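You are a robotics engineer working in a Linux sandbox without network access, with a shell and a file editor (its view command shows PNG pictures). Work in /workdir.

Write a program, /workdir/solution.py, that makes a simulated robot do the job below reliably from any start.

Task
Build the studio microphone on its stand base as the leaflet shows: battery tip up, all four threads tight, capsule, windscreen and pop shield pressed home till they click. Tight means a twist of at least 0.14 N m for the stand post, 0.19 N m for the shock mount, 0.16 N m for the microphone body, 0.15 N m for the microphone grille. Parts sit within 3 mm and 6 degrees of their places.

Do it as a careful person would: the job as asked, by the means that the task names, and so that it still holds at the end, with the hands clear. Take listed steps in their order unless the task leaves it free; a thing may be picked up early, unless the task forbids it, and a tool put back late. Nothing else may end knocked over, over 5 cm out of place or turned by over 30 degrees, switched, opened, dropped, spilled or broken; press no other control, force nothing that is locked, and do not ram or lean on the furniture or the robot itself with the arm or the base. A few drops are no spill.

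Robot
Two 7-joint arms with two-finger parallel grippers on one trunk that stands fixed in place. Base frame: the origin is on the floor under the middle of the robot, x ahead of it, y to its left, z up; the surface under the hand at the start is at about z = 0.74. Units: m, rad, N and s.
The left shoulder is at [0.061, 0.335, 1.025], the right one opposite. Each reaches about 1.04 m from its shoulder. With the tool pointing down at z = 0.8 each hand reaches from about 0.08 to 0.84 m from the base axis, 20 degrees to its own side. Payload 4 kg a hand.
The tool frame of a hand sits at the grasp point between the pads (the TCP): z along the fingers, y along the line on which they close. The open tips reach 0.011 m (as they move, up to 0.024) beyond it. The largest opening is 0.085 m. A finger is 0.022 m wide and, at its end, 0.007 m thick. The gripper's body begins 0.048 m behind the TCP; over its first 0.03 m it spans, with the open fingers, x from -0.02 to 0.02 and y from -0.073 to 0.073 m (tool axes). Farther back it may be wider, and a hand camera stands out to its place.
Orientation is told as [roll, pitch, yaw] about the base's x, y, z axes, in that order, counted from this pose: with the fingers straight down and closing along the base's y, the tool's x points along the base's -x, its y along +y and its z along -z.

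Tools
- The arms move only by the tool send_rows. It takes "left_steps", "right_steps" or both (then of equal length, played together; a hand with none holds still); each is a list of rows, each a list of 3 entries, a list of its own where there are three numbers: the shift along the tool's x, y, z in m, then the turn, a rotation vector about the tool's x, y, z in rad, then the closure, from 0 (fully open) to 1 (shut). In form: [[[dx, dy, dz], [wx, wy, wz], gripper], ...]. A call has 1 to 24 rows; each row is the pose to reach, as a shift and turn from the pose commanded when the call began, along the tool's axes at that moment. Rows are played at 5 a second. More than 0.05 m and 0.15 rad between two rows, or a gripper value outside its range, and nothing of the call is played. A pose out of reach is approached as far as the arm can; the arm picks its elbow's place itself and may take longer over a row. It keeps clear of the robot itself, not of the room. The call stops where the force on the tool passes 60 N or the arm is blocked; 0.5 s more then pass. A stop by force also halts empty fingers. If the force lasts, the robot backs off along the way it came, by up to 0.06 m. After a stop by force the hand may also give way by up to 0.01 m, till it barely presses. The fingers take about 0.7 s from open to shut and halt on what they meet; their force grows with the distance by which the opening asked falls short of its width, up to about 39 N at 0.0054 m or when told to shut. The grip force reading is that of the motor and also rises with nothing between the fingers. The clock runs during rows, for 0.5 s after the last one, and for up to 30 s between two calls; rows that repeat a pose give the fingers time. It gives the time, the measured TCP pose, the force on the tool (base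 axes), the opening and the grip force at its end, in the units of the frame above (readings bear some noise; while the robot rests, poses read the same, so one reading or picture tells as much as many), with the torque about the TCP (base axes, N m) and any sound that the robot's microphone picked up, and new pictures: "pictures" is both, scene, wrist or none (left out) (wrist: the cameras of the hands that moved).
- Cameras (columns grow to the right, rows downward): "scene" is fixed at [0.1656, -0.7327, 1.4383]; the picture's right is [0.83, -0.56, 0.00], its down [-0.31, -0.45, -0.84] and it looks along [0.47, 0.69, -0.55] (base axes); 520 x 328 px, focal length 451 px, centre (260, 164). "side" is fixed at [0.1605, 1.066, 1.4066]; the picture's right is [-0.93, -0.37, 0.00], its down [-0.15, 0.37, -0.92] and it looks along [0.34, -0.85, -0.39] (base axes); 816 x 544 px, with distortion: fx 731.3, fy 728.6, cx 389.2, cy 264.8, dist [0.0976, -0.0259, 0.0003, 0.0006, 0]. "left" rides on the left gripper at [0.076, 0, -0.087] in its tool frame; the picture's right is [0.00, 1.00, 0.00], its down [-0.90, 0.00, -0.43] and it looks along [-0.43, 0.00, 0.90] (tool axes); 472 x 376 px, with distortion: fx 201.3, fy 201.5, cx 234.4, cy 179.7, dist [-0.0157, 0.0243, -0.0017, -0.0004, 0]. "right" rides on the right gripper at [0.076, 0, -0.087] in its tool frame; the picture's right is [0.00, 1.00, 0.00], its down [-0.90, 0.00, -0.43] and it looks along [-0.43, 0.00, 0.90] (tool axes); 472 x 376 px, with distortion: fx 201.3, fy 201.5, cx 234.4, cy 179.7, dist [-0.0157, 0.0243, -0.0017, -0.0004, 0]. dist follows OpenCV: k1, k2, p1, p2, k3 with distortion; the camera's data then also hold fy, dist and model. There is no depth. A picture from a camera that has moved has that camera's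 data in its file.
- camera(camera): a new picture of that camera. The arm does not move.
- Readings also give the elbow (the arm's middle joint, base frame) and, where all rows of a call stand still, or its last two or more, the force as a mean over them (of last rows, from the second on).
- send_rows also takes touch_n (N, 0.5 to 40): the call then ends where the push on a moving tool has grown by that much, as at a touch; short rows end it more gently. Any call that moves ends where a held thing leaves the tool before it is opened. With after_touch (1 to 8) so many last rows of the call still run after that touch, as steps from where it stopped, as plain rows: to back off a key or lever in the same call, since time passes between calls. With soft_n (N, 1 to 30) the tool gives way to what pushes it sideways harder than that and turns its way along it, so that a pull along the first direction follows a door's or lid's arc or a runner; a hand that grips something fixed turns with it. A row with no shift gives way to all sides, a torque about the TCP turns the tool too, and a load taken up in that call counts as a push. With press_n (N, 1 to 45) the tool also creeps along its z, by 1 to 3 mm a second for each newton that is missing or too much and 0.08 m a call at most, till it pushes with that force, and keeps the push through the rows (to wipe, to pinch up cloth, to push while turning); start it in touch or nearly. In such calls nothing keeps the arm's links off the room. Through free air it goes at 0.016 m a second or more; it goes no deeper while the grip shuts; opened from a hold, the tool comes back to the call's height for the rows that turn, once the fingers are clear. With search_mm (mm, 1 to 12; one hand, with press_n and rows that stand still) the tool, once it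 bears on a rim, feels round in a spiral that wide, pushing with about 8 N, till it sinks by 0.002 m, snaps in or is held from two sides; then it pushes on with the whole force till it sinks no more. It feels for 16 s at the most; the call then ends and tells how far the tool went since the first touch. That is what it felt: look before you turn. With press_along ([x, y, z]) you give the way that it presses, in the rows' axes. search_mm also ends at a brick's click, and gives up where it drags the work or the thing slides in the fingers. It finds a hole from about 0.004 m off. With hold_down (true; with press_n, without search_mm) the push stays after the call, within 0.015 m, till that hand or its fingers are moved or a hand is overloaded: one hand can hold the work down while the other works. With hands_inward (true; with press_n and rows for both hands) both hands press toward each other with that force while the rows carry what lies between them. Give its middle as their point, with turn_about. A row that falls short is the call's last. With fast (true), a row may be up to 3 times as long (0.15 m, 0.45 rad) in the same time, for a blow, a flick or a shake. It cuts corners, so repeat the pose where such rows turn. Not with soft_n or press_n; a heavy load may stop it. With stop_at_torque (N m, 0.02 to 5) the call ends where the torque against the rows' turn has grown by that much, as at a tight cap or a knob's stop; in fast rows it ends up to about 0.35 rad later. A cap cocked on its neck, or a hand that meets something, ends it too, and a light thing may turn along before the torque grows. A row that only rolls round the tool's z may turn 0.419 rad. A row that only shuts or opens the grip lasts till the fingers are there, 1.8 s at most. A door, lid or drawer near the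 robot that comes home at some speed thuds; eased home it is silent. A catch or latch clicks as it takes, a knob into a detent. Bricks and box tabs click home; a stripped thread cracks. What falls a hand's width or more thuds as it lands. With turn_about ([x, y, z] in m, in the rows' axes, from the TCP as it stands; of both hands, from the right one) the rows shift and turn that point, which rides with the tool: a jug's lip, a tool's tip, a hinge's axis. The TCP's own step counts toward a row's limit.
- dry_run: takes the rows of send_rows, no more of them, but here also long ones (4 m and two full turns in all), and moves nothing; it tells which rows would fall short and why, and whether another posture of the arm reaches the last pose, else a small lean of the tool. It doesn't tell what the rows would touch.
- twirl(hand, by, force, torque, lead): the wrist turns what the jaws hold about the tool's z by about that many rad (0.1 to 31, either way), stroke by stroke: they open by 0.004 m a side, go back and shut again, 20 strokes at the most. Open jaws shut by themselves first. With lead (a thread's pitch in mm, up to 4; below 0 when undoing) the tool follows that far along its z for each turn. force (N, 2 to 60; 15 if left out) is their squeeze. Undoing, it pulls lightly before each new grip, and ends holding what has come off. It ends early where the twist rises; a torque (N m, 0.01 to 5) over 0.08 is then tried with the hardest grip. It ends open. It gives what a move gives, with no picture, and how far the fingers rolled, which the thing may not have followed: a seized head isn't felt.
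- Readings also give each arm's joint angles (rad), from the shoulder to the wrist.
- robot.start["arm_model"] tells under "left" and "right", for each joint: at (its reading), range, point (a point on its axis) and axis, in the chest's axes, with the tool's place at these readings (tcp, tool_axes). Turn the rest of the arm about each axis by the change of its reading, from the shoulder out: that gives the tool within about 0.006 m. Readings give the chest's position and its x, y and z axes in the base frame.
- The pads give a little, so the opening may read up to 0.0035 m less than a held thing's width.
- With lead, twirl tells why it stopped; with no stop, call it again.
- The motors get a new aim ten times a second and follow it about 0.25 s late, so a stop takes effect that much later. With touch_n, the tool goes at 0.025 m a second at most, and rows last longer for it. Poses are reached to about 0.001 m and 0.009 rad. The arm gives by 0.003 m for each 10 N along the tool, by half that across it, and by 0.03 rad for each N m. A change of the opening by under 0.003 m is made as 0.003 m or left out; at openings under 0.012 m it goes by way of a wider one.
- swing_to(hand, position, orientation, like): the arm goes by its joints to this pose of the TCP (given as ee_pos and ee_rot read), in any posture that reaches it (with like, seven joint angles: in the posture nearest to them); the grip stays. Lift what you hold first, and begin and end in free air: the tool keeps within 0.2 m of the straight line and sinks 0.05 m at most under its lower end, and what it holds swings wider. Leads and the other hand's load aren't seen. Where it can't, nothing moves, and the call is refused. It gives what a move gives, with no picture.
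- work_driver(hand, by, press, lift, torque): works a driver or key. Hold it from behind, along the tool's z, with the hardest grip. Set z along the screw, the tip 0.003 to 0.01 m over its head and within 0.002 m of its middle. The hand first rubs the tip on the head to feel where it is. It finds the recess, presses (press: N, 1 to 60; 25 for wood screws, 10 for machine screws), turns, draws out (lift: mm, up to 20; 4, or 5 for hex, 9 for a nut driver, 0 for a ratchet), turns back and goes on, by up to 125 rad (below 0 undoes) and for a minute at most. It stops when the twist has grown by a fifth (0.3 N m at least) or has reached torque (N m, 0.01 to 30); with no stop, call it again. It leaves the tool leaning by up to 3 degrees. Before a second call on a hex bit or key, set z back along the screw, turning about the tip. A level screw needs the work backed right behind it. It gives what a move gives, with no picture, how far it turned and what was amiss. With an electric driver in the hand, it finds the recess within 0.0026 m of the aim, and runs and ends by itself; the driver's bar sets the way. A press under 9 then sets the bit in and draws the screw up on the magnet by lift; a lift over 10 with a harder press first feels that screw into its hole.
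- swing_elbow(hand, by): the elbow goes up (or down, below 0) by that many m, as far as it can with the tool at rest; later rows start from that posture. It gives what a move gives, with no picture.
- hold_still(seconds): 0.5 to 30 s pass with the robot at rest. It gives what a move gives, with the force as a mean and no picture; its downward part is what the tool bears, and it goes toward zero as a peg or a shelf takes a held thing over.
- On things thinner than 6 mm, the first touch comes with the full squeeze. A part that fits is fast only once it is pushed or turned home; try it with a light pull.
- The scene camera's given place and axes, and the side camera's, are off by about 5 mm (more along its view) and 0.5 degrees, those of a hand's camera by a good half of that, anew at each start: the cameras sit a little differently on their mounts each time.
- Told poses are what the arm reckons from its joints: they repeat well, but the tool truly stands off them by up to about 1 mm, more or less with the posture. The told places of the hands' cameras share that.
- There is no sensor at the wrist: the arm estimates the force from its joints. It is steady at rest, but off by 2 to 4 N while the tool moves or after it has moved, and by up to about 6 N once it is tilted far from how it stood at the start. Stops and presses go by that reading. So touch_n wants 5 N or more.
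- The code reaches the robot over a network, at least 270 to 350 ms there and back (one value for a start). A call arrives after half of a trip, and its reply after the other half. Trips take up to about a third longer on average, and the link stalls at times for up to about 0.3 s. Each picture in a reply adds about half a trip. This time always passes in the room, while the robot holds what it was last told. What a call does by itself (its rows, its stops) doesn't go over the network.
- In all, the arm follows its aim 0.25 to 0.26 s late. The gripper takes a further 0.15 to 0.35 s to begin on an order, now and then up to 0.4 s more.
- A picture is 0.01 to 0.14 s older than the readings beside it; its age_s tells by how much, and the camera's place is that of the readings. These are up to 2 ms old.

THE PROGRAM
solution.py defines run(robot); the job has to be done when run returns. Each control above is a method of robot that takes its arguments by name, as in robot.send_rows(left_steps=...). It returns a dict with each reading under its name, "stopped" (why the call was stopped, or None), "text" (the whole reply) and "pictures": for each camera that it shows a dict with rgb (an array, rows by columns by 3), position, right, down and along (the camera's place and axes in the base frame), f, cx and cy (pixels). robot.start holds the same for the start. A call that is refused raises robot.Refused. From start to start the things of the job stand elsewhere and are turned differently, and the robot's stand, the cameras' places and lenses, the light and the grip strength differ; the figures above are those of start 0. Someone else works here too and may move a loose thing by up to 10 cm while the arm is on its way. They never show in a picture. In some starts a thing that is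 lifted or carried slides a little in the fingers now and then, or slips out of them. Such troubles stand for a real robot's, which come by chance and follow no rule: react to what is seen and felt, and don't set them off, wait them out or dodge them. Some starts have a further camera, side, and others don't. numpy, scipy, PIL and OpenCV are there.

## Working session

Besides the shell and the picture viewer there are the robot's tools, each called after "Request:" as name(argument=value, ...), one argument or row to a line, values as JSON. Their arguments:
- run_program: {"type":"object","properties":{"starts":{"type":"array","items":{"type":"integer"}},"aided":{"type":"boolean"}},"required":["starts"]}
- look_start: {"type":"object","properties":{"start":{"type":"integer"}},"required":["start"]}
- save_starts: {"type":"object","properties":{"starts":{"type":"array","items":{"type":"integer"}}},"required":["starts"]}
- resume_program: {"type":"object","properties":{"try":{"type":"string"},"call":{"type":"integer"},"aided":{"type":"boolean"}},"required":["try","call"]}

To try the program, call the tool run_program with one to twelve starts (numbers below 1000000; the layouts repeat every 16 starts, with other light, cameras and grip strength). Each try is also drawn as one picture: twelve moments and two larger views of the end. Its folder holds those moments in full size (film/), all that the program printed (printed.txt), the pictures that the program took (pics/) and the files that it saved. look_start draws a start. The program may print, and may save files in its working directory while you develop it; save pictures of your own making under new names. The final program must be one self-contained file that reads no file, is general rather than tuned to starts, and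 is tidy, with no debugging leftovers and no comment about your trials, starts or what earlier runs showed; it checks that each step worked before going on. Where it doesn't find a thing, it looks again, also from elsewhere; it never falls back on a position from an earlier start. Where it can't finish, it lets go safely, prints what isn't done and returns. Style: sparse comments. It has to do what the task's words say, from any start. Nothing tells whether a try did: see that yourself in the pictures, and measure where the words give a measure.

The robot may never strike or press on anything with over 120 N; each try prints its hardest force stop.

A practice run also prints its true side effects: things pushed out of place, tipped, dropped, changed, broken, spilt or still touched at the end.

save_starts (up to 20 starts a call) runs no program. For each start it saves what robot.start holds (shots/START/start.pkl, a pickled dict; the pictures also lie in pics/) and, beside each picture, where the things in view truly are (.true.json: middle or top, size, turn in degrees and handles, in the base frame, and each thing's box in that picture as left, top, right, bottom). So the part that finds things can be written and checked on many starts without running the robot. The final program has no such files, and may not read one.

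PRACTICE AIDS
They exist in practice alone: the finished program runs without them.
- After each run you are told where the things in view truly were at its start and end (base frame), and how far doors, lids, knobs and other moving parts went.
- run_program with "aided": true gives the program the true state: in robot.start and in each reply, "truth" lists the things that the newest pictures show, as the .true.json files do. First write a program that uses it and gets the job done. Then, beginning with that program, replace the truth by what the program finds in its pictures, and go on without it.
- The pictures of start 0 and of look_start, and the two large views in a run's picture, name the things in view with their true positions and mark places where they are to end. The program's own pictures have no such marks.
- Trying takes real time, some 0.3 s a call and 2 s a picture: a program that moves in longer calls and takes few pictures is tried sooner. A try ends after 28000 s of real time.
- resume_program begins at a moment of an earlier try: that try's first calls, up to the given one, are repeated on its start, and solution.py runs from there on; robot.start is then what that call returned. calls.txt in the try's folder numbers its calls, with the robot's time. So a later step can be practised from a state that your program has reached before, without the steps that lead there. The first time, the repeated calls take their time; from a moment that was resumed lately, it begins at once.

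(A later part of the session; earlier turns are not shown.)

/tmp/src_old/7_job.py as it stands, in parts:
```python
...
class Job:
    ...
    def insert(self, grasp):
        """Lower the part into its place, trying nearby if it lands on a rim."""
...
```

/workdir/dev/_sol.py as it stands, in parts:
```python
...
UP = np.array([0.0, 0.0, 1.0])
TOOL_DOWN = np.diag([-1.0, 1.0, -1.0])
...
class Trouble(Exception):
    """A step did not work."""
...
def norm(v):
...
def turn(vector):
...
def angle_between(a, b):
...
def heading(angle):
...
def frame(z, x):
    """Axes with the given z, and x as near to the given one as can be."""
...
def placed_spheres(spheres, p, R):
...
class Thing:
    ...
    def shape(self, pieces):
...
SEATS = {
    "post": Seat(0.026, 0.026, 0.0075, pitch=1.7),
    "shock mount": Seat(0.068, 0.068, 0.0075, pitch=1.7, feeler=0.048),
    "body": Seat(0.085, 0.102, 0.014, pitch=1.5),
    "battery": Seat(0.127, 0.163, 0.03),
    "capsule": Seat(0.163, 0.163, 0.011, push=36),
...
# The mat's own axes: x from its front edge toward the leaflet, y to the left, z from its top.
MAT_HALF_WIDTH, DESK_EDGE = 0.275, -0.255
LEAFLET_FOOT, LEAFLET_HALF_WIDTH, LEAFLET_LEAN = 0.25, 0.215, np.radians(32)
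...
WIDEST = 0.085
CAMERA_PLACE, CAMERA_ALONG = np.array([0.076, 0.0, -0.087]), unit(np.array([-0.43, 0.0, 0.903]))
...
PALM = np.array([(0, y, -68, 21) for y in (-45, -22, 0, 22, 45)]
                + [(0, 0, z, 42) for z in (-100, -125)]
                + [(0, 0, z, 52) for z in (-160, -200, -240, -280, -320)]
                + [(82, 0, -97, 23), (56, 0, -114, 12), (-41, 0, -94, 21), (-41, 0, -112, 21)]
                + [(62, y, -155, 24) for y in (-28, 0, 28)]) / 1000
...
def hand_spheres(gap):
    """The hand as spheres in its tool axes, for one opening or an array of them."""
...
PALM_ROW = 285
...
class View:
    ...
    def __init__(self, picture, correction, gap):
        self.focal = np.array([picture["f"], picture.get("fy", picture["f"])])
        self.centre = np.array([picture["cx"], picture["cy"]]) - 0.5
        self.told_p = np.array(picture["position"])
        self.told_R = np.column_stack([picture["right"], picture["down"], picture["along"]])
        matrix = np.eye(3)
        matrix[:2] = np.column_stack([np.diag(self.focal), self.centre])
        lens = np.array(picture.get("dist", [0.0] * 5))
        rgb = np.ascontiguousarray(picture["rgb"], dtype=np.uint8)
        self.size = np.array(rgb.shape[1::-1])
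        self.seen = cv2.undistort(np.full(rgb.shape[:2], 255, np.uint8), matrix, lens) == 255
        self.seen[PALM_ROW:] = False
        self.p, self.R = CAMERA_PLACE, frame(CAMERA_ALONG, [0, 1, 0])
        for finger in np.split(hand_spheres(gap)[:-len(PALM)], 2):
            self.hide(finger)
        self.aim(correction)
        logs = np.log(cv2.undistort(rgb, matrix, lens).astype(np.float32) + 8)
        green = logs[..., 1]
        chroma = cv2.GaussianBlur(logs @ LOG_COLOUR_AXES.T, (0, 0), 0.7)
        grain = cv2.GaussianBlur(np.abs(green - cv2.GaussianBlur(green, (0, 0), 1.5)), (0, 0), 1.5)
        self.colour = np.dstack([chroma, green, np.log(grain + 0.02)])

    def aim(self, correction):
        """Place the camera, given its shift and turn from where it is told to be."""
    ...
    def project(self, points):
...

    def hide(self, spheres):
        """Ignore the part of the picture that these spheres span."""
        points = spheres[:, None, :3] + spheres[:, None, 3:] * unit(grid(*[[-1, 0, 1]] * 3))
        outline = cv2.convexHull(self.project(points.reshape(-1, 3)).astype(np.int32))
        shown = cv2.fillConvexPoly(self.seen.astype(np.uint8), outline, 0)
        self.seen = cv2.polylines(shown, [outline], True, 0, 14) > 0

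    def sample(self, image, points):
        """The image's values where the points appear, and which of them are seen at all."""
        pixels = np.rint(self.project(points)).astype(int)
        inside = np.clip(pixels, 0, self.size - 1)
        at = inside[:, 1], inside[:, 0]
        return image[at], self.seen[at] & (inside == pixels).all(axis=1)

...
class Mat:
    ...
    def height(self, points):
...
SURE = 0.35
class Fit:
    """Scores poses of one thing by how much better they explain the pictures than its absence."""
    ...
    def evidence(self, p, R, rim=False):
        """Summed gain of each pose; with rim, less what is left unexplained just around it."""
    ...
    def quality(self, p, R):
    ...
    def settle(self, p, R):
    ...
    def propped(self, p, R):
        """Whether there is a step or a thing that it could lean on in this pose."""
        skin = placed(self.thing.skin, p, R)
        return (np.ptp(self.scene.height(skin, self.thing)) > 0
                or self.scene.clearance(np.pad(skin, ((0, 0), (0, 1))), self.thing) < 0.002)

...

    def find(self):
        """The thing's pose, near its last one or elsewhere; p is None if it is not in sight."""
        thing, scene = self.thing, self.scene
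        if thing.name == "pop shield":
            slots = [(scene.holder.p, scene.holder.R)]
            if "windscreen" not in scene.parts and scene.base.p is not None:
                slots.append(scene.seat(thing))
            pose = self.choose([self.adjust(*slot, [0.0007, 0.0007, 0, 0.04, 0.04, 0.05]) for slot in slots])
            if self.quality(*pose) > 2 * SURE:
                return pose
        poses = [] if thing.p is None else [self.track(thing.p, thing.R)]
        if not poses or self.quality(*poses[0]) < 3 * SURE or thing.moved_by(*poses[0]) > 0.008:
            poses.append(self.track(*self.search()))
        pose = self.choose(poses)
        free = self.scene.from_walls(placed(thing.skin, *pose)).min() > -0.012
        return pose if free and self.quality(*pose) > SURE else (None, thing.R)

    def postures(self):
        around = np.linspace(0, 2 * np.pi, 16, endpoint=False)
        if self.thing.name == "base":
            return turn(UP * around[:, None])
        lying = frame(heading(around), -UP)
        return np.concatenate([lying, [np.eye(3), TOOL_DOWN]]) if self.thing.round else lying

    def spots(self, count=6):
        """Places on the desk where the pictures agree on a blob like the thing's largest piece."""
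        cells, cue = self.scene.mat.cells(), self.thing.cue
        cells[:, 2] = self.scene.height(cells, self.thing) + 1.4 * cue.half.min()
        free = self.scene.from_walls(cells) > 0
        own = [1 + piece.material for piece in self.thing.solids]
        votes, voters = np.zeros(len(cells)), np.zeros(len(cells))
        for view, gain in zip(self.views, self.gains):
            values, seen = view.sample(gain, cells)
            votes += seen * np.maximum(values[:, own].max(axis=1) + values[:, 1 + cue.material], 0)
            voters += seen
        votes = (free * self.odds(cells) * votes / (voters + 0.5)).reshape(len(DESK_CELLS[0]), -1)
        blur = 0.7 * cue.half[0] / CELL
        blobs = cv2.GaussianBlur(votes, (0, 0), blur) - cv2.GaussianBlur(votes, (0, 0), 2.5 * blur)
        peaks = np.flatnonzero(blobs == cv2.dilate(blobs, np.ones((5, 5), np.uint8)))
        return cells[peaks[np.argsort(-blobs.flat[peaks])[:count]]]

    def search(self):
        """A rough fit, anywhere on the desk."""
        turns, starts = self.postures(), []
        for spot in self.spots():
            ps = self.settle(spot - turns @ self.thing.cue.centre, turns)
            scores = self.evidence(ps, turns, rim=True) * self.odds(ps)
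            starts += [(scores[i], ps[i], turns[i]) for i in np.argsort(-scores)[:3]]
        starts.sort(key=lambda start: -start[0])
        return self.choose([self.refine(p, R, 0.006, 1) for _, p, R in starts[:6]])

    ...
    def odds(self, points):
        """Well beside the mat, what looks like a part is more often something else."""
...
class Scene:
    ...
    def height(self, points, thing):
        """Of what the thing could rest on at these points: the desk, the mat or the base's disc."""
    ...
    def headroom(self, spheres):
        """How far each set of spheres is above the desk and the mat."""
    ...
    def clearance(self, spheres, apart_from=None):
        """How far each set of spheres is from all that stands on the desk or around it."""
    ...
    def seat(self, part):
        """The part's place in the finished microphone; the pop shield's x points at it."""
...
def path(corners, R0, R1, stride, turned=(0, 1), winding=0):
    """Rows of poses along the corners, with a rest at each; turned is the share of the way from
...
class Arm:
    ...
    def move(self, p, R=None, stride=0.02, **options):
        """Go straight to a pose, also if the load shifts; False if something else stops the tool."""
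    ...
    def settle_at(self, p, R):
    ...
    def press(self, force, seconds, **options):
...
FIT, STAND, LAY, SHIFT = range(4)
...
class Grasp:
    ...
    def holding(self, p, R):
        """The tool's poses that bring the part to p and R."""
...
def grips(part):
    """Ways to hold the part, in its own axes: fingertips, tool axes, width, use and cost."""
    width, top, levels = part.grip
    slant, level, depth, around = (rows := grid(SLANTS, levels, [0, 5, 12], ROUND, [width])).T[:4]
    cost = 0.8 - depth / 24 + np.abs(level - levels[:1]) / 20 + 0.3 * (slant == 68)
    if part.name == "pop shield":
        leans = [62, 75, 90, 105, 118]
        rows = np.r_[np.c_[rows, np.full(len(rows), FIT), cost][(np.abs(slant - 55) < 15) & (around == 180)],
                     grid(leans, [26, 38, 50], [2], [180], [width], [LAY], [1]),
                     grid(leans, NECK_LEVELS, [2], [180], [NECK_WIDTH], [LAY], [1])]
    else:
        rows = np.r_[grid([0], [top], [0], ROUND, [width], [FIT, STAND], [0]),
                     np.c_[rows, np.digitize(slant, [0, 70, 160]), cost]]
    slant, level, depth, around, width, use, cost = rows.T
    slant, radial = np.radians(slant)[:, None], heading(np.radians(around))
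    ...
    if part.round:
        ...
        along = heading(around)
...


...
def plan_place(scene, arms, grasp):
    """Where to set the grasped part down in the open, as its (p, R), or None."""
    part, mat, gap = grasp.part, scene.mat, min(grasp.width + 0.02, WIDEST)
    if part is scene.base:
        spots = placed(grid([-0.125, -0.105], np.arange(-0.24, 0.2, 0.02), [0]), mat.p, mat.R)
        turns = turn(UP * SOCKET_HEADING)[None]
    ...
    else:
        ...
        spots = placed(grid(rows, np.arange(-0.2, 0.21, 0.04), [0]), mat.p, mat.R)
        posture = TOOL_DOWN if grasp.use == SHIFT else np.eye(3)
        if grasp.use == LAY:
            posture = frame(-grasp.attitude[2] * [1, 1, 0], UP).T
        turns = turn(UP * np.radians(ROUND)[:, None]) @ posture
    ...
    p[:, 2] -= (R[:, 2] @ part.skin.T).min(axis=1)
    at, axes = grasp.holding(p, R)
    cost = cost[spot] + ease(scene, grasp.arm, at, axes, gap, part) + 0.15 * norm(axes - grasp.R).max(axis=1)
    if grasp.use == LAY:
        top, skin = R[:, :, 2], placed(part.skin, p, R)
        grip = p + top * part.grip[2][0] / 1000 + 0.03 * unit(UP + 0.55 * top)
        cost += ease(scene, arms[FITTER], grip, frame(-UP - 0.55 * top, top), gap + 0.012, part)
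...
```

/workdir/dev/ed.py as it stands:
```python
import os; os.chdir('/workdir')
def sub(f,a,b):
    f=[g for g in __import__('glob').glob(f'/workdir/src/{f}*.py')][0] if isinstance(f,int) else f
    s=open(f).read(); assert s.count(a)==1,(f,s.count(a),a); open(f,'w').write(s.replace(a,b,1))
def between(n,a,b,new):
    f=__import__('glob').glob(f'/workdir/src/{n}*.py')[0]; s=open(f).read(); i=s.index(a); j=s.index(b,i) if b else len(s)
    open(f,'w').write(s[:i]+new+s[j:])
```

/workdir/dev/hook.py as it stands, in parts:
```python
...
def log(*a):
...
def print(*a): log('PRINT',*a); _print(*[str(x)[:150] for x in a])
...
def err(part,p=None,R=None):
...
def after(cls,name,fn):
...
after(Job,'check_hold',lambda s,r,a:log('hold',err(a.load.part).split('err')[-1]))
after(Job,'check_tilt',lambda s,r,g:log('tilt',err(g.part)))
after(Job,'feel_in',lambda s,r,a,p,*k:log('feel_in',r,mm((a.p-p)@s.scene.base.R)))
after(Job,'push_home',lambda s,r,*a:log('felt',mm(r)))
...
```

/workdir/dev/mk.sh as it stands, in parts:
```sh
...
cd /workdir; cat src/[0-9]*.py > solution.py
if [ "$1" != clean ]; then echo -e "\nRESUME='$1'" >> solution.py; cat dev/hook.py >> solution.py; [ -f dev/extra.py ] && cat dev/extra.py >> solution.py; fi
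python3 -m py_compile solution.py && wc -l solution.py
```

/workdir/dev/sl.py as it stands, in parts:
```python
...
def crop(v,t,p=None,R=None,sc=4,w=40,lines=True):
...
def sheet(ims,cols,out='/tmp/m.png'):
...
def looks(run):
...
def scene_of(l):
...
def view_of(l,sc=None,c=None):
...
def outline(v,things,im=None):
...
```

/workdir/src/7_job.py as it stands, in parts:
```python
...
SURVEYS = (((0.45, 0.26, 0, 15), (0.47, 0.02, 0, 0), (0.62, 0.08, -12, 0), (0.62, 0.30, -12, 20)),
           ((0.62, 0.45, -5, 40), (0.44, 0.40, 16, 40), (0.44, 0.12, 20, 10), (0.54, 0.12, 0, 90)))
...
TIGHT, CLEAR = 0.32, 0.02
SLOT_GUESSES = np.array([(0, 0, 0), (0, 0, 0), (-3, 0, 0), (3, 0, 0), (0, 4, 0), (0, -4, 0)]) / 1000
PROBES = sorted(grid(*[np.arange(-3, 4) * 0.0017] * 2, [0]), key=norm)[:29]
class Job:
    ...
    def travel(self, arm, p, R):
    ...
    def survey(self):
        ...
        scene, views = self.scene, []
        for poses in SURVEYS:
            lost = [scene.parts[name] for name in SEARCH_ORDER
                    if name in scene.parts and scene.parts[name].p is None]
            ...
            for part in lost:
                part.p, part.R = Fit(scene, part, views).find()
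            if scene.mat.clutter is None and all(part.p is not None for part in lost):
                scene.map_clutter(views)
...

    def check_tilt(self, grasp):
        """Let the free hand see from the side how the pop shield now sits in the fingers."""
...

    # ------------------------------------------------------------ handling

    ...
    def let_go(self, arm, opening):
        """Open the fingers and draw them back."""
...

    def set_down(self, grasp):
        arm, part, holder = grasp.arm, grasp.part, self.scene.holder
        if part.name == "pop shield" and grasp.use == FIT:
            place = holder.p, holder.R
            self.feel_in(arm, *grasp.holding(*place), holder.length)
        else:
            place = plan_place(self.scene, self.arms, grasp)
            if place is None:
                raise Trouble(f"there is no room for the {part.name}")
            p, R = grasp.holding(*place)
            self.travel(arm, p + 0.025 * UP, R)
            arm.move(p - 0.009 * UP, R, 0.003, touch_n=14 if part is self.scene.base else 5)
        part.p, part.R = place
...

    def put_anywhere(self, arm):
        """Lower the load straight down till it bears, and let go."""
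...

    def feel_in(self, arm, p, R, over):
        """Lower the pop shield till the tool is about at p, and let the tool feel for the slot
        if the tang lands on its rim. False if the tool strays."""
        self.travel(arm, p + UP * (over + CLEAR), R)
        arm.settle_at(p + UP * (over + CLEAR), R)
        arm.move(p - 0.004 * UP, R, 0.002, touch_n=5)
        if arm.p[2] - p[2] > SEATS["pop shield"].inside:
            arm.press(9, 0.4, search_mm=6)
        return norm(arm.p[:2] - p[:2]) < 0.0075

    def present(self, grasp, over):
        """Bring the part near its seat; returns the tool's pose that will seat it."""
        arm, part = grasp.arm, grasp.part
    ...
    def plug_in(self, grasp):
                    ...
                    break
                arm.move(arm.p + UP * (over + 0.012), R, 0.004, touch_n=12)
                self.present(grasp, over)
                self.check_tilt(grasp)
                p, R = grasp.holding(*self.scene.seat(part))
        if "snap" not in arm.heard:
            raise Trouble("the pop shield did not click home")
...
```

```bash
cd /workdir; cut -c1-250 runs/030_start14/log.txt | grep -v "tower"
```

```text
701    0 == step pop shield
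708 2157 review 1 pop shield at (653.1 164.2 860.9) tilt 2 err (3.1 -0.8 -0.1) dtilt -2 q 1.5 
710 2161 review 2 pop shield at (651.8 165.2 860.9) tilt 2 err (1.8 0.2 -0.1) dtilt -2 q 1.5 
711 2164 pick pop shield r F a45 lean 47 m12 w18
721 2194 hold  (-0.8 1.3 0.3) dtilt -1
728 2229 hold  (-1.2 0.8 0.0) dtilt -1
735 2264 hold  (0.6 -2.3 0.3) dtilt -2
742 2297 hold  (1.9 -7.1 4.2) dtilt -6
749 2331 hold  (2.5 -6.4 4.0) dtilt -6
756 2365 hold  (2.5 -7.0 4.9) dtilt -6
763 2398 hold  (5.8 -16.6 14.8) dtilt -16
770 2431 hold  (5.8 -16.4 15.0) dtilt -16
777 2465 hold  (7.9 -20.1 16.3) dtilt -20
784 2499 hold  (9.6 -24.9 23.1) dtilt -26
791 2532 hold  (10.3 -28.3 25.7) dtilt -29
798 2566 hold  (10.3 -28.3 26.2) dtilt -29
805 2599 hold  (11.2 -28.9 25.7) dtilt -29
812 2633 hold  (10.6 -28.8 27.3) dtilt -28
819 2666 hold  (9.9 -28.6 27.3) dtilt -28
824 2675     touch at +41.4 F [-2.2  1.6 -1.2]
825 2682     send_rows ['the right tool went since the first touch: [-0.003, 0.0005, -0.0084]', 'stopped in row 2 (right hand): it sank and bears again, or is held from two sides']
825 2682     press 9 (454.3 -97.2 837.6) [-1.   1.5 -0.5]
825 2682 feel_in True (-1.5 -2.4 28.9)
826 2685     press 30 (455.0 -97.9 835.0) [-4.7 -4.3 29.8]
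829 2690 hold  (3.3 -8.2 19.1) dtilt -5
832 2700 tilt at (468.9 -127.8 902.9) tilt 8 err (-0.1 0.2 18.9) dtilt 3
839 2716     touch at +41.3 F [-1.9  1.  -2.1]
840 2724     send_rows ['the right tool went since the first touch: [-0.0048, 0.0023, -0.0185]', 'stopped in row 2 (right hand): it sank and bears again, or is held from two sides']
840 2724     press 9 (452.6 -97.4 825.8) [-2.1  3.   0.7]
840 2724 feel_in True (-3.6 -4.0 18.7)
841 2727     press 30 (453.1 -97.7 825.4) [-4.9 -2.  29.2]
844 2733 hold  (-4.2 8.5 20.1) dtilt -14
847 2742 tilt at (472.8 -136.5 902.1) tilt 0 err (-4.2 7.5 20.1) dtilt -14
854 2761     touch at +21.7 F [-2.   1.6  1.1]
855 2778     send_rows ['the right tool went since the first touch: [-0.0028, -0.0049, -0.0017]']
855 2778     press 9 (454.4 -101.9 822.9) [2.  1.  6.5]
855 2778 feel_in True (4.2 -4.0 15.8)
856 2781     press 30 (456.1 -104.0 821.0) [ 1.8 -4.4 29.8]
859 2786 hold  (-6.0 14.7 22.6) dtilt -22
862 2796 tilt at (472.0 -135.3 903.6) tilt 0 err (-6.0 14.7 22.6) dtilt -22
869 2815     touch at +18.9 F [-1.8  2.  -0.2]
870 2832     send_rows ['the right tool went since the first touch: [0.0016, -0.0021, -0.0008]']
870 2832     press 9 (460.5 -103.9 821.1) [-1.4 10.3  5. ]
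870 2832 feel_in True (2.4 0.9 14.0)
871 2835     press 30 (460.6 -105.1 820.0) [-1.9  6.8 29.8]
874 2840 hold  (-6.4 14.3 22.7) dtilt -23
877 2849 tilt at (472.6 -136.7 902.7) tilt 0 err (-6.4 14.3 22.7) dtilt -23
884 2868     touch at +18.3 F [-1.6  0.8 -0.3]
885 2885     send_rows ['the right tool went since the first touch: [-0.0001, -0.006, 0.0]']
885 2885     press 9 (461.7 -104.2 821.3) [0.6 4.8 6.5]
885 2885 feel_in True (6.1 -2.1 14.2)
886 2888     press 30 (462.2 -105.0 820.3) [-0.5 -0.4 29. ]
889 2893 hold  (-6.5 14.0 22.1) dtilt -23
892 2902 tilt at (472.5 -137.0 902.1) tilt 0 err (-6.5 14.0 22.1) dtilt -23
896 2918     touch at +18.5 F [-3.1  2.9  0.3]
897 2935     send_rows ['the right tool went since the first touch: [-0.0056, 0.0028, 0.0003]']
897 2935     press 9 (448.5 -97.8 821.8) [-3.5 -2.8  6.3]
897 2935 feel_in True (-4.8 -4.0 14.7)
898 2938     press 30 (449.2 -98.5 820.9) [-4.2 -7.3 29.1]
901 2944 hold  (-6.7 14.3 22.6) dtilt -23
904 2952 tilt at (472.3 -136.7 902.6) tilt 0 err (-6.7 14.3 22.6) dtilt -23
904 2952 PRINT the pop shield did not click home
912 2987     touch at +18.2 F [-1.2 -0.4 -2.1]
913 3004     send_rows ['the right tool went since the first touch: [-0.0037, -0.0061, -0.0009]']
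913 3004     press 9 (642.1 160.0 816.1) [ 5.5 -0.8  5.4]
913 3004 feel_in True (3.3 -5.9 13.0)
916 3010 set pop shield (656.6 166.3 752.0)
916 3010 == step pop shield
924 3037 review 1 pop shield at (610.2 137.4 759.0) tilt 90 err (32.2 -2.6 -5.0) dtilt -9 q 0.7 
926 3043 review 2 pop shield at (577.3 140.0 762.7) tilt 98 err (-0.7 0.0 -1.3) dtilt -1 q 2.9 
928 3048 review 2 pop shield at (577.3 140.0 761.8) tilt 97 err (-0.7 0.0 -2.2) dtilt -2 q 3.0 
929 3051 pick pop shield r F a62 lean 35 m12 w18
940 3076 hold  (-1.5 1.4 -0.0) dtilt -2
947 3100 hold  (-1.0 2.2 0.5) dtilt -2
954 3122 hold  (-0.1 -0.1 4.4) dtilt -4
961 3144 hold  (-0.3 -1.1 4.9) dtilt -4
968 3166 hold  (0.5 -2.1 11.4) dtilt -6
975 3188 hold  (1.2 -4.6 16.5) dtilt -8
982 3211 hold  (2.4 -7.4 18.5) dtilt -11
989 3234 hold  (2.5 -6.3 18.9) dtilt -12
996 3257 hold  (-7.3 -22.7 30.2) dtilt -32
1003 3279 hold  (-8.7 -12.5 25.0) dtilt -20
1010 3301 hold  (-7.8 -11.8 24.7) dtilt -19
1017 3323 hold  (-7.3 -13.0 24.9) dtilt -19
1024 3345 hold  (-3.3 -10.7 24.5) dtilt -17
1031 3367 hold  (-3.8 -10.1 24.3) dtilt -16
1038 3388 hold  (-3.5 -10.9 25.2) dtilt -16
1043 3399     touch at +25.5 F [-2.1  1.4  0.2]
1044 3411     send_rows ['the right tool went since the first touch: [0.0045, -0.0042, -0.0167]', 'stopped in row 2 (right hand): it sank and bears again, or is held from two sides']
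1044 3411     press 9 (464.2 -117.7 816.1) [-2.4  1.2 -0.3]
1044 3411 feel_in True (6.3 2.9 4.5)
1045 3414     press 30 (464.9 -117.5 815.6) [-5.3 -3.1 28.7]
1048 3419 hold  (1.7 -6.6 22.5) dtilt -11
1051 3428 tilt at (464.4 -126.6 904.0) tilt 11 err (-2.6 6.4 24.0) dtilt 0
1058 3446     touch at +30.8 F [-1.  -0.4 -2.1]
1059 3455     send_rows ['the right tool went since the first touch: [0.0026, -0.008, -0.0156]', 'stopped in row 2 (right hand): it sank and bears again, or is held from two sides']
1059 3455     press 9 (463.3 -123.2 812.7) [-2.7  1.1 -0.1]
1059 3455 feel_in False (9.7 0.1 8.3)
1062 3459 hold  (1.6 -6.5 25.6) dtilt -11
1065 3469 tilt at (464.3 -126.6 900.3) tilt 11 err (-2.7 5.4 23.3) dtilt 0
1072 3486     touch at +41.5 F [-2.4  0.4 -2.4]
1073 3496     send_rows ['the right tool went since the first touch: [0.0021, -0.008, -0.0153]', 'stopped in row 2 (right hand): it sank and bears again, or is held from two sides']
1073 3496     press 9 (460.8 -118.6 809.3) [-3.8  3.1  1. ]
1073 3496 feel_in True (6.8 -0.7 8.5)
1074 3499     press 30 (461.0 -117.1 807.9) [-5.9 -0.7 29.1]
1078 3505 PRINT the base is not where it was
1078 3505 PRINT the right arm finds no way
1079 3520     touch at +68.7 F [-3.1  1.1 -0.4]
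1082 3525 == step pop shield
1082 3525 survey for: ['pop shield']
1108 3591 review 1 pop shield at (277.6 57.9 746.0) tilt 90 err (-179.4 165.9 -94.0) dtilt 65 q 1.2 
1110 3596 review 1 pop shield LOST true [0.457, -0.108, 0.84] tilt 25 q 0.0 
1110 3596 survey for: ['pop shield']
1131 3648 review 1 pop shield at (277.5 55.2 746.0) tilt 90 err (-179.5 163.2 -94.0) dtilt 65 q 1.2 
1133 3652 review 1 pop shield LOST true [0.457, -0.108, 0.84] tilt 25 q 0.0 
1133 3652 survey for: ['pop shield']
1155 3706 review 1 pop shield at (327.0 150.2 746.0) tilt 90 err (-130.0 258.2 -94.0) dtilt 65 q 1.3 
1158 3717 review 1 pop shield at (264.2 208.4 745.4) tilt 91 err (-192.8 316.4 -94.6) dtilt 66 q 0.6 
1160 3724 review 1 pop shield at (262.8 167.2 746.0) tilt 90 err (-194.2 275.2 -94.0) dtilt 65 q 0.7 
1162 3728 review 1 pop shield at (262.0 129.2 746.0) tilt 90 err (-195.0 237.2 -94.0) dtilt 65 q 0.5 
1164 3732 review 1 pop shield LOST true [0.457, -0.108, 0.84] tilt 25 q 0.0 
1164 3732 survey for: ['pop shield']
1186 3788 review 1 pop shield at (277.5 54.9 746.0) tilt 90 err (-179.5 162.9 -94.0) dtilt 65 q 1.2 
1188 3792 review 1 pop shield LOST true [0.457, -0.108, 0.84] tilt 25 q 0.0 
1188 3792 survey for: ['pop shield']
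1209 3845 review 1 pop shield at (277.6 53.2 746.0) tilt 90 err (-179.4 161.2 -94.0) dtilt 65 q 1.1 
1211 3849 review 1 pop shield LOST true [0.457, -0.108, 0.84] tilt 25 q 0.0 
1211 3849 survey for: ['pop shield']
1233 3904 review 1 pop shield at (275.7 98.1 746.0) tilt 90 err (-181.3 206.1 -94.0) dtilt 65 q 1.2 
1233 3904 PRINT the pop shield could not be made out
1233 3904 == step pop shield
1241 3930 review 1 pop shield at (276.6 58.2 746.0) tilt 90 err (-180.4 166.2 -94.0) dtilt 65 q 1.6 
1243 3934 review 1 pop shield LOST true [0.457, -0.108, 0.84] tilt 25 q 0.0 
1243 3934 survey for: ['pop shield']
1263 3986 review 1 pop shield at (276.9 58.9 746.0) tilt 90 err (-180.1 166.9 -94.0) dtilt 65 q 1.2 
1265 3990 review 1 pop shield LOST true [0.457, -0.108, 0.84] tilt 25 q 0.0 
1265 3990 survey for: ['pop shield']
1287 4046 review 1 pop shield at (276.9 56.4 746.0) tilt 90 err (-180.1 164.4 -94.0) dtilt 65 q 1.2 
1289 4050 review 1 pop shield LOST true [0.457, -0.108, 0.84] tilt 25 q 0.0 
1289 4050 survey for: ['pop shield']
1310 4102 review 1 pop shield at (277.6 54.1 746.0) tilt 90 err (-179.4 162.1 -94.0) dtilt 65 q 1.1 
1312 4106 review 1 pop shield LOST true [0.457, -0.108, 0.84] tilt 25 q 0.0 
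1312 4106 survey for: ['pop shield']
1333 4159 review 1 pop shield at (277.1 55.5 746.0) tilt 90 err (-179.9 163.5 -94.0) dtilt 65 q 1.1 
1335 4163 review 1 pop shield LOST true [0.457, -0.108, 0.84] tilt 25 q 0.0 
1335 4163 survey for: ['pop shield']
1356 4216 review 1 pop shield at (277.0 59.8 746.0) tilt 90 err (-180.0 167.8 -94.0) dtilt 65 q 1.2 
1358 4220 review 1 pop shield LOST true [0.457, -0.108, 0.84] tilt 25 q 0.0 
1358 4220 survey for: ['pop shield']
1380 4275 review 1 pop shield at (274.9 98.3 746.0) tilt 90 err (-182.1 206.3 -94.0) dtilt 65 q 1.2 
1382 4280 review 1 pop shield at (263.9 62.0 746.0) tilt 90 err (-193.1 170.0 -94.0) dtilt 65 q 0.4 
1382 4280 PRINT the pop shield could not be made out
1382 4280 == step pop shield
1390 4307 review 1 pop shield at (277.4 26.4 746.0) tilt 90 err (-179.6 134.4 -94.0) dtilt 65 q 1.1 
1392 4311 review 1 pop shield LOST true [0.457, -0.108, 0.84] tilt 25 q 0.0 
1392 4311 survey for: ['pop shield']
1412 4362 review 1 pop shield at (276.9 58.7 746.0) tilt 90 err (-180.1 166.7 -94.0) dtilt 65 q 1.2 
1414 4366 review 1 pop shield LOST true [0.457, -0.108, 0.84] tilt 25 q 0.0 
1414 4366 survey for: ['pop shield']
1436 4420 review 1 pop shield at (278.4 36.9 746.0) tilt 90 err (-178.6 144.9 -94.0) dtilt 65 q 1.1 
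1438 4424 review 1 pop shield LOST true [0.457, -0.108, 0.84] tilt 25 q 0.0 
1438 4424 survey for: ['pop shield']
1459 4476 review 1 pop shield at (278.0 54.0 746.0) tilt 90 err (-179.0 162.0 -94.0) dtilt 65 q 1.2 
1461 4480 review 1 pop shield LOST true [0.457, -0.108, 0.84] tilt 25 q 0.0 
1461 4480 survey for: ['pop shield']
1483 4536 review 1 pop shield LOST true [0.457, -0.108, 0.84] tilt 25 q 0.0 
1483 4536 survey for: ['pop shield']
1505 4592 review 1 pop shield at (331.1 126.7 746.0) tilt 90 err (-125.9 234.7 -94.0) dtilt 65 q 1.3 
1508 4602 review 1 pop shield at (268.0 195.3 746.0) tilt 90 err (-189.0 303.3 -94.0) dtilt 65 q 1.4 
1510 4610 review 1 pop shield at (277.0 178.0 746.0) tilt 90 err (-180.0 286.0 -94.0) dtilt 65 q 1.1 
1512 4617 review 1 pop shield at (264.1 135.2 746.0) tilt 90 err (-192.9 243.2 -94.0) dtilt 65 q 0.6 
1514 4621 review 1 pop shield at (261.6 95.2 746.0) tilt 90 err (-195.4 203.2 -94.0) dtilt 65 q 0.4 
1514 4621 PRINT the pop shield could not be made out
1514 4621 == step pop shield
1523 4649 review 1 pop shield at (276.5 56.0 746.0) tilt 90 err (-180.5 164.0 -94.0) dtilt 65 q 1.3 
1525 4653 review 1 pop shield LOST true [0.457, -0.108, 0.84] tilt 25 q 0.0 
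1525 4653 survey for: ['pop shield']
1546 4706 review 1 pop shield at (330.2 134.5 746.0) tilt 90 err (-126.8 242.5 -94.0) dtilt 65 q 1.3 
1549 4716 review 1 pop shield at (268.3 206.3 745.6) tilt 91 err (-188.7 314.3 -94.4) dtilt 66 q 1.0 
1552 4726 review 2 pop shield at (266.8 188.2 746.0) tilt 90 err (-190.2 296.2 -94.0) dtilt 65 q 0.7 
1554 4731 review 1 pop shield at (265.4 148.8 746.0) tilt 90 err (-191.6 256.8 -94.0) dtilt 65 q 0.6 
1556 4736 review 1 pop shield at (263.7 111.3 746.0) tilt 90 err (-193.3 219.3 -94.0) dtilt 65 q 0.5 
1558 4741 review 1 pop shield at (261.3 75.3 746.0) tilt 90 err (-195.7 183.3 -94.0) dtilt 65 q 0.4 
1560 4745 review 1 pop shield LOST true [0.457, -0.108, 0.84] tilt 25 q 0.0 
1560 4745 survey for: ['pop shield']
1582 4800 review 1 pop shield at (277.5 52.7 746.0) tilt 90 err (-179.5 160.7 -94.0) dtilt 65 q 1.1 
1584 4804 review 1 pop shield LOST true [0.457, -0.108, 0.84] tilt 25 q 0.0 
1584 4804 survey for: ['pop shield']
1605 4856 review 1 pop shield at (277.1 57.2 746.0) tilt 90 err (-179.9 165.2 -94.0) dtilt 65 q 1.2 
1607 4860 review 1 pop shield LOST true [0.457, -0.108, 0.84] tilt 25 q 0.0 
1607 4860 survey for: ['pop shield']
1628 4913 review 1 pop shield at (276.8 58.5 746.0) tilt 90 err (-180.2 166.5 -94.0) dtilt 65 q 1.2 
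1628 4913 PRINT the pop shield could not be made out
1630 4922 PRINT Not fitted: pop shield
1630 4922 end real 1675 cpu 236
```

```bash
cd /workdir; export OMP_NUM_THREADS=1 OPENBLAS_NUM_THREADS=1; cat > /tmp/a.py <<'E'
import sys; sys.path.insert(0,'/workdir/dev')
from sl import *
ims=[]
L=looks('030_start14')
for n,m in ((832,829),(847,844),(862,859),(1051,1048)):
    l=L[n]; sc=scene_of(l); v=view_of(l,sc); o=view_of(L[m],sc); R=o.told_R@frame(CAMERA_ALONG,[0,1,0]).T; p=o.told_p-R@CAMERA_PLACE
    v.hide(placed_spheres(hand_spheres(.018),p,R)); im=outline(v,[sc.parts['pop shield']]); im[~v.seen]=im[~v.seen]//2+np.uint8([0,0,90]); im[v.ground==0]=im[v.ground==0]//2+np.uint8([60,0,0])
    ims.append(cv2.resize(im[120:300,140:340],None,fx=2.2,fy=2.2,interpolation=cv2.INTER_CUBIC))
sheet(ims,4)
E
python3 /tmp/a.py
```

```text
(no output)
```

View /tmp/m.png

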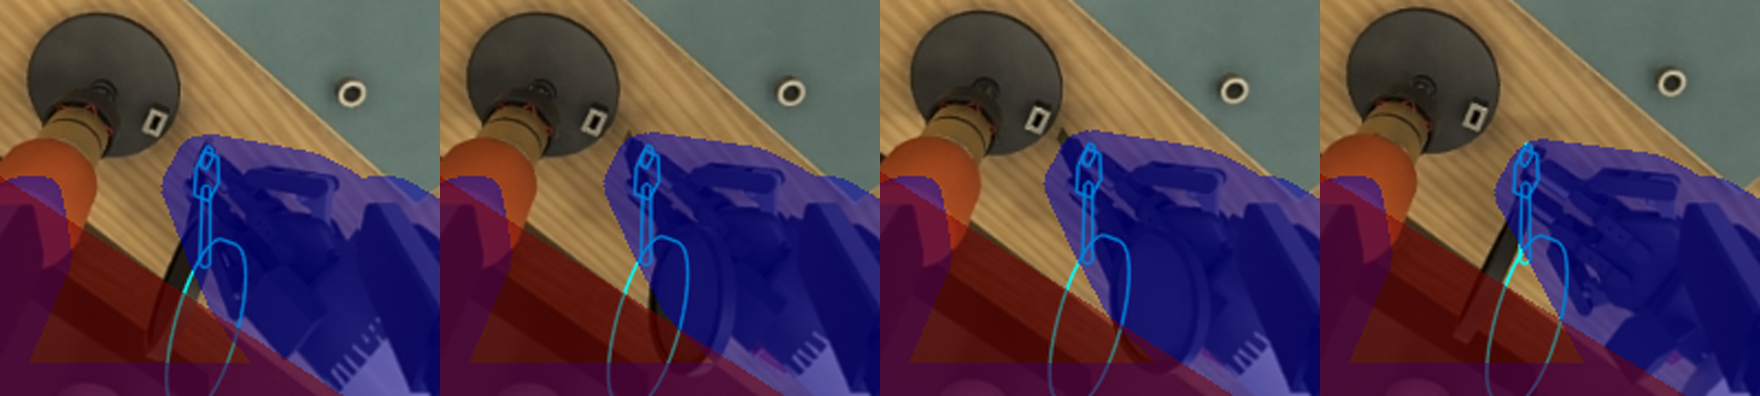

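```bash
cd /workdir; export OMP_NUM_THREADS=1 OPENBLAS_NUM_THREADS=1; python3 - <<'E'
import sys; sys.path.insert(0,'/workdir/dev')
from ed import *
between(7,'    def check_tilt(','    # ------------------------------------------------------------ handling','')
sub('dev/hook.py',"after(Job,'check_tilt',lambda s,r,g:log('tilt',err(g.part)))\n","")
between(3,'    def hide(','    def sample(','')
between(3,'        self.seen = cv2.undistort','        self.aim(correction)','''        seen = cv2.undistort(np.full(rgb.shape[:2], 255, np.uint8), matrix, lens)
        seen[PALM_ROW:] = 0
        self.p, self.R = CAMERA_PLACE, frame(CAMERA_ALONG, [0, 1, 0])
        for finger in hand_spheres(gap)[:-len(PALM), :3].reshape(2, -1, 3):
            outline = cv2.convexHull(self.project(finger).astype(np.int32))
            cv2.polylines(cv2.fillConvexPoly(seen, outline, 0), [outline], True, 0, 14)
        self.seen = seen == 255
''')
between(7,'    def set_down(self, grasp):','    def put_anywhere','''    def set_down(self, grasp):
        arm, part = grasp.arm, grasp.part
        place = plan_place(self.scene, self.arms, grasp)
        if place is None:
            raise Trouble(f"there is no room for the {part.name}")
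        p, R = grasp.holding(*place)
        self.travel(arm, p + 0.025 * UP, R)
        arm.move(p - 0.009 * UP, R, 0.003, touch_n=14 if part is self.scene.base else 5)
        part.p, part.R = place
        self.let_go(arm, grasp.width + 0.02)

''')
sub(6,'''    part, mat, gap = grasp.part, scene.mat, min(grasp.width + 0.02, WIDEST)
''','''    part, mat, gap = grasp.part, scene.mat, min(grasp.width + 0.02, WIDEST)
    lay = grasp.use == LAY or part.name == "pop shield"
''')
sub(6,'''        if grasp.use == LAY:
            posture =''','''        if lay:
            posture =''')
sub(6,'''    if grasp.use == LAY:
        top, skin''','''    if lay:
        top, skin''')
sub(6,'''    at, axes = grasp.holding(p, R)
''','''    if part.name == "pop shield":
        hand = placed_spheres(hand_spheres(gap), *grasp.holding(p, R))
        p[:, 2] += np.maximum(0, 0.003 - scene.headroom(hand))
    at, axes = grasp.holding(p, R)
''')
between(7,'    def feel_in(','    def present(','''    def feel_in(self, arm, p, R, over):
        """Lower the pop shield till the tool is about at p, and let the tool feel for the slot
        if the tang lands on its rim. False if it does not sink near there."""
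        self.travel(arm, p + UP * (over + CLEAR), R)
        arm.settle_at(p + UP * (over + CLEAR), R)
        arm.move(p - 0.004 * UP, R, 0.002, touch_n=5)
        landed = arm.p[2]
        if landed - p[2] > SEATS["pop shield"].inside:
            arm.press(9, 0.4, search_mm=6)
        return norm(arm.p[:2] - p[:2]) < 0.0075 and arm.p[2] < max(p[2] + over - 0.005, landed - 0.01)

''')
sub(7,'''                arm.move(arm.p + UP * (over + 0.012), R, 0.004, touch_n=12)
                self.present(grasp, over)
                self.check_tilt(grasp)
                p, R = grasp.holding(*self.scene.seat(part))
''','''                arm.move(np.r_[arm.p[:2], p[2] + over + CLEAR], R, 0.004, touch_n=12)
''')
sub(7,'''SLOT_GUESSES = np.array([(0, 0, 0), (0, 0, 0), (-3, 0, 0), (3, 0, 0), (0, 4, 0), (0, -4, 0)]) / 1000''','''SLOT_GUESSES = np.array([(0, 0, 0), (0.004, 0, 0), (-0.004, 0, 0)])''')
sub(1,"MAT_HALF_WIDTH, DESK_EDGE = 0.275, -0.255","MAT_HALF_WIDTH, DESK_EDGE = 0.275, -0.23")
# leaning shield
between(4,'    def postures(self):','    def spots','''    def postures(self, rise):
        around = np.linspace(0, 2 * np.pi, 16, endpoint=False)
        if self.thing.name == "base":
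            return turn(UP * around[:, None])
        lying = frame(heading(around) + UP * np.tan(np.arcsin(rise / self.thing.cue.centre[2])), -UP)
        return np.concatenate([lying, [np.eye(3), TOOL_DOWN]]) if self.thing.round else lying

''')
sub(4,"def spots(self, count=6):","def spots(self, rise, count=6):")
sub(4,"+ 1.4 * cue.half.min()\n","+ 1.4 * cue.half.min() + rise\n")
between(4,'    def search(self):','            ps = self.settle(spot','''    def search(self):
        """A rough fit, anywhere on the desk; the pop shield may also lean on something."""
        starts = []
        for rise in np.arange(0, 0.17, 0.02) if self.thing.name == "pop shield" else [0]:
            turns = self.postures(rise)
            for spot in self.spots(rise, 2 if rise else 6):
''')
sub(4,'''            ps = self.settle(spot - turns @ self.thing.cue.centre, turns)
            scores = self.evidence(ps, turns, rim=True) * self.odds(ps)
            starts += [(scores[i], ps[i], turns[i]) for i in np.argsort(-scores)[:3]]
''','''                ps = self.settle(spot - turns @ self.thing.cue.centre, turns)
                scores = self.evidence(ps, turns, rim=True) * self.odds(ps)
                starts += [(scores[i], ps[i], turns[i]) for i in np.argsort(-scores)[:3]]
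''')
sub(4,"def spots(self, rise, count=6):","def spots(self, rise, count):")
sub(4,'''        return (np.ptp(self.scene.height(skin, self.thing)) > 0
                or self.scene.clearance(np.pad(skin, ((0, 0), (0, 1))), self.thing) < 0.002)''','''        gap = self.scene.clearance(np.pad(skin, ((0, 0), (0, 1))), self.thing)
        return np.ptp(self.scene.height(skin, self.thing)) > 0 or gap < (0.002 if self.thing.round else 0.012)''')
sub(4,'''    def find(self):
''','''    def find(self, least=SURE):
''')
sub(4,"if free and self.quality(*pose) > SURE else","if free and self.quality(*pose) > least else")
sub(7,"        for poses in SURVEYS:\n","        for poses, least in zip(SURVEYS, (2.5 * SURE, SURE)):\n")
sub(7,"Fit(scene, part, views).find()\n            if scene.mat.clutter","Fit(scene, part, views).find(least)\n            if scene.mat.clutter")
E
cat > /tmp/a.py <<'E'
import sys; sys.path.insert(0,'/workdir/dev')
from sl import *
L=looks('030_start14'); ns=[n for n in L if 1082<n<1104][:8]; print(ns)
sc=scene_of(L[1108]); V=[view_of(L[n],sc) for n in ns]; t=sc.parts['pop shield']; t.p=None; t0=time.time(); f=Fit(sc,t,V); p,R=f.find(); print(time.time()-t0)
if p is None: p,R=f.search(); print('lost')
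print(p+R[:,2]*.109,np.degrees(angle_between(R[:,2],UP)),f.quality(p,R),R[:,0])
sheet([crop(v,t,p,R,sc=2,w=90) for v in V],4)
E
python3 /tmp/a.py
```

```text
[1085, 1087, 1089, 1091, 1094, 1096, 1098, 1100]
2.0944135189056396
[ 0.45686241 -0.10820468  0.83910152] 25.979712666662778 1.657216576695126 [-0.31843016  0.84067023 -0.43803629]
```

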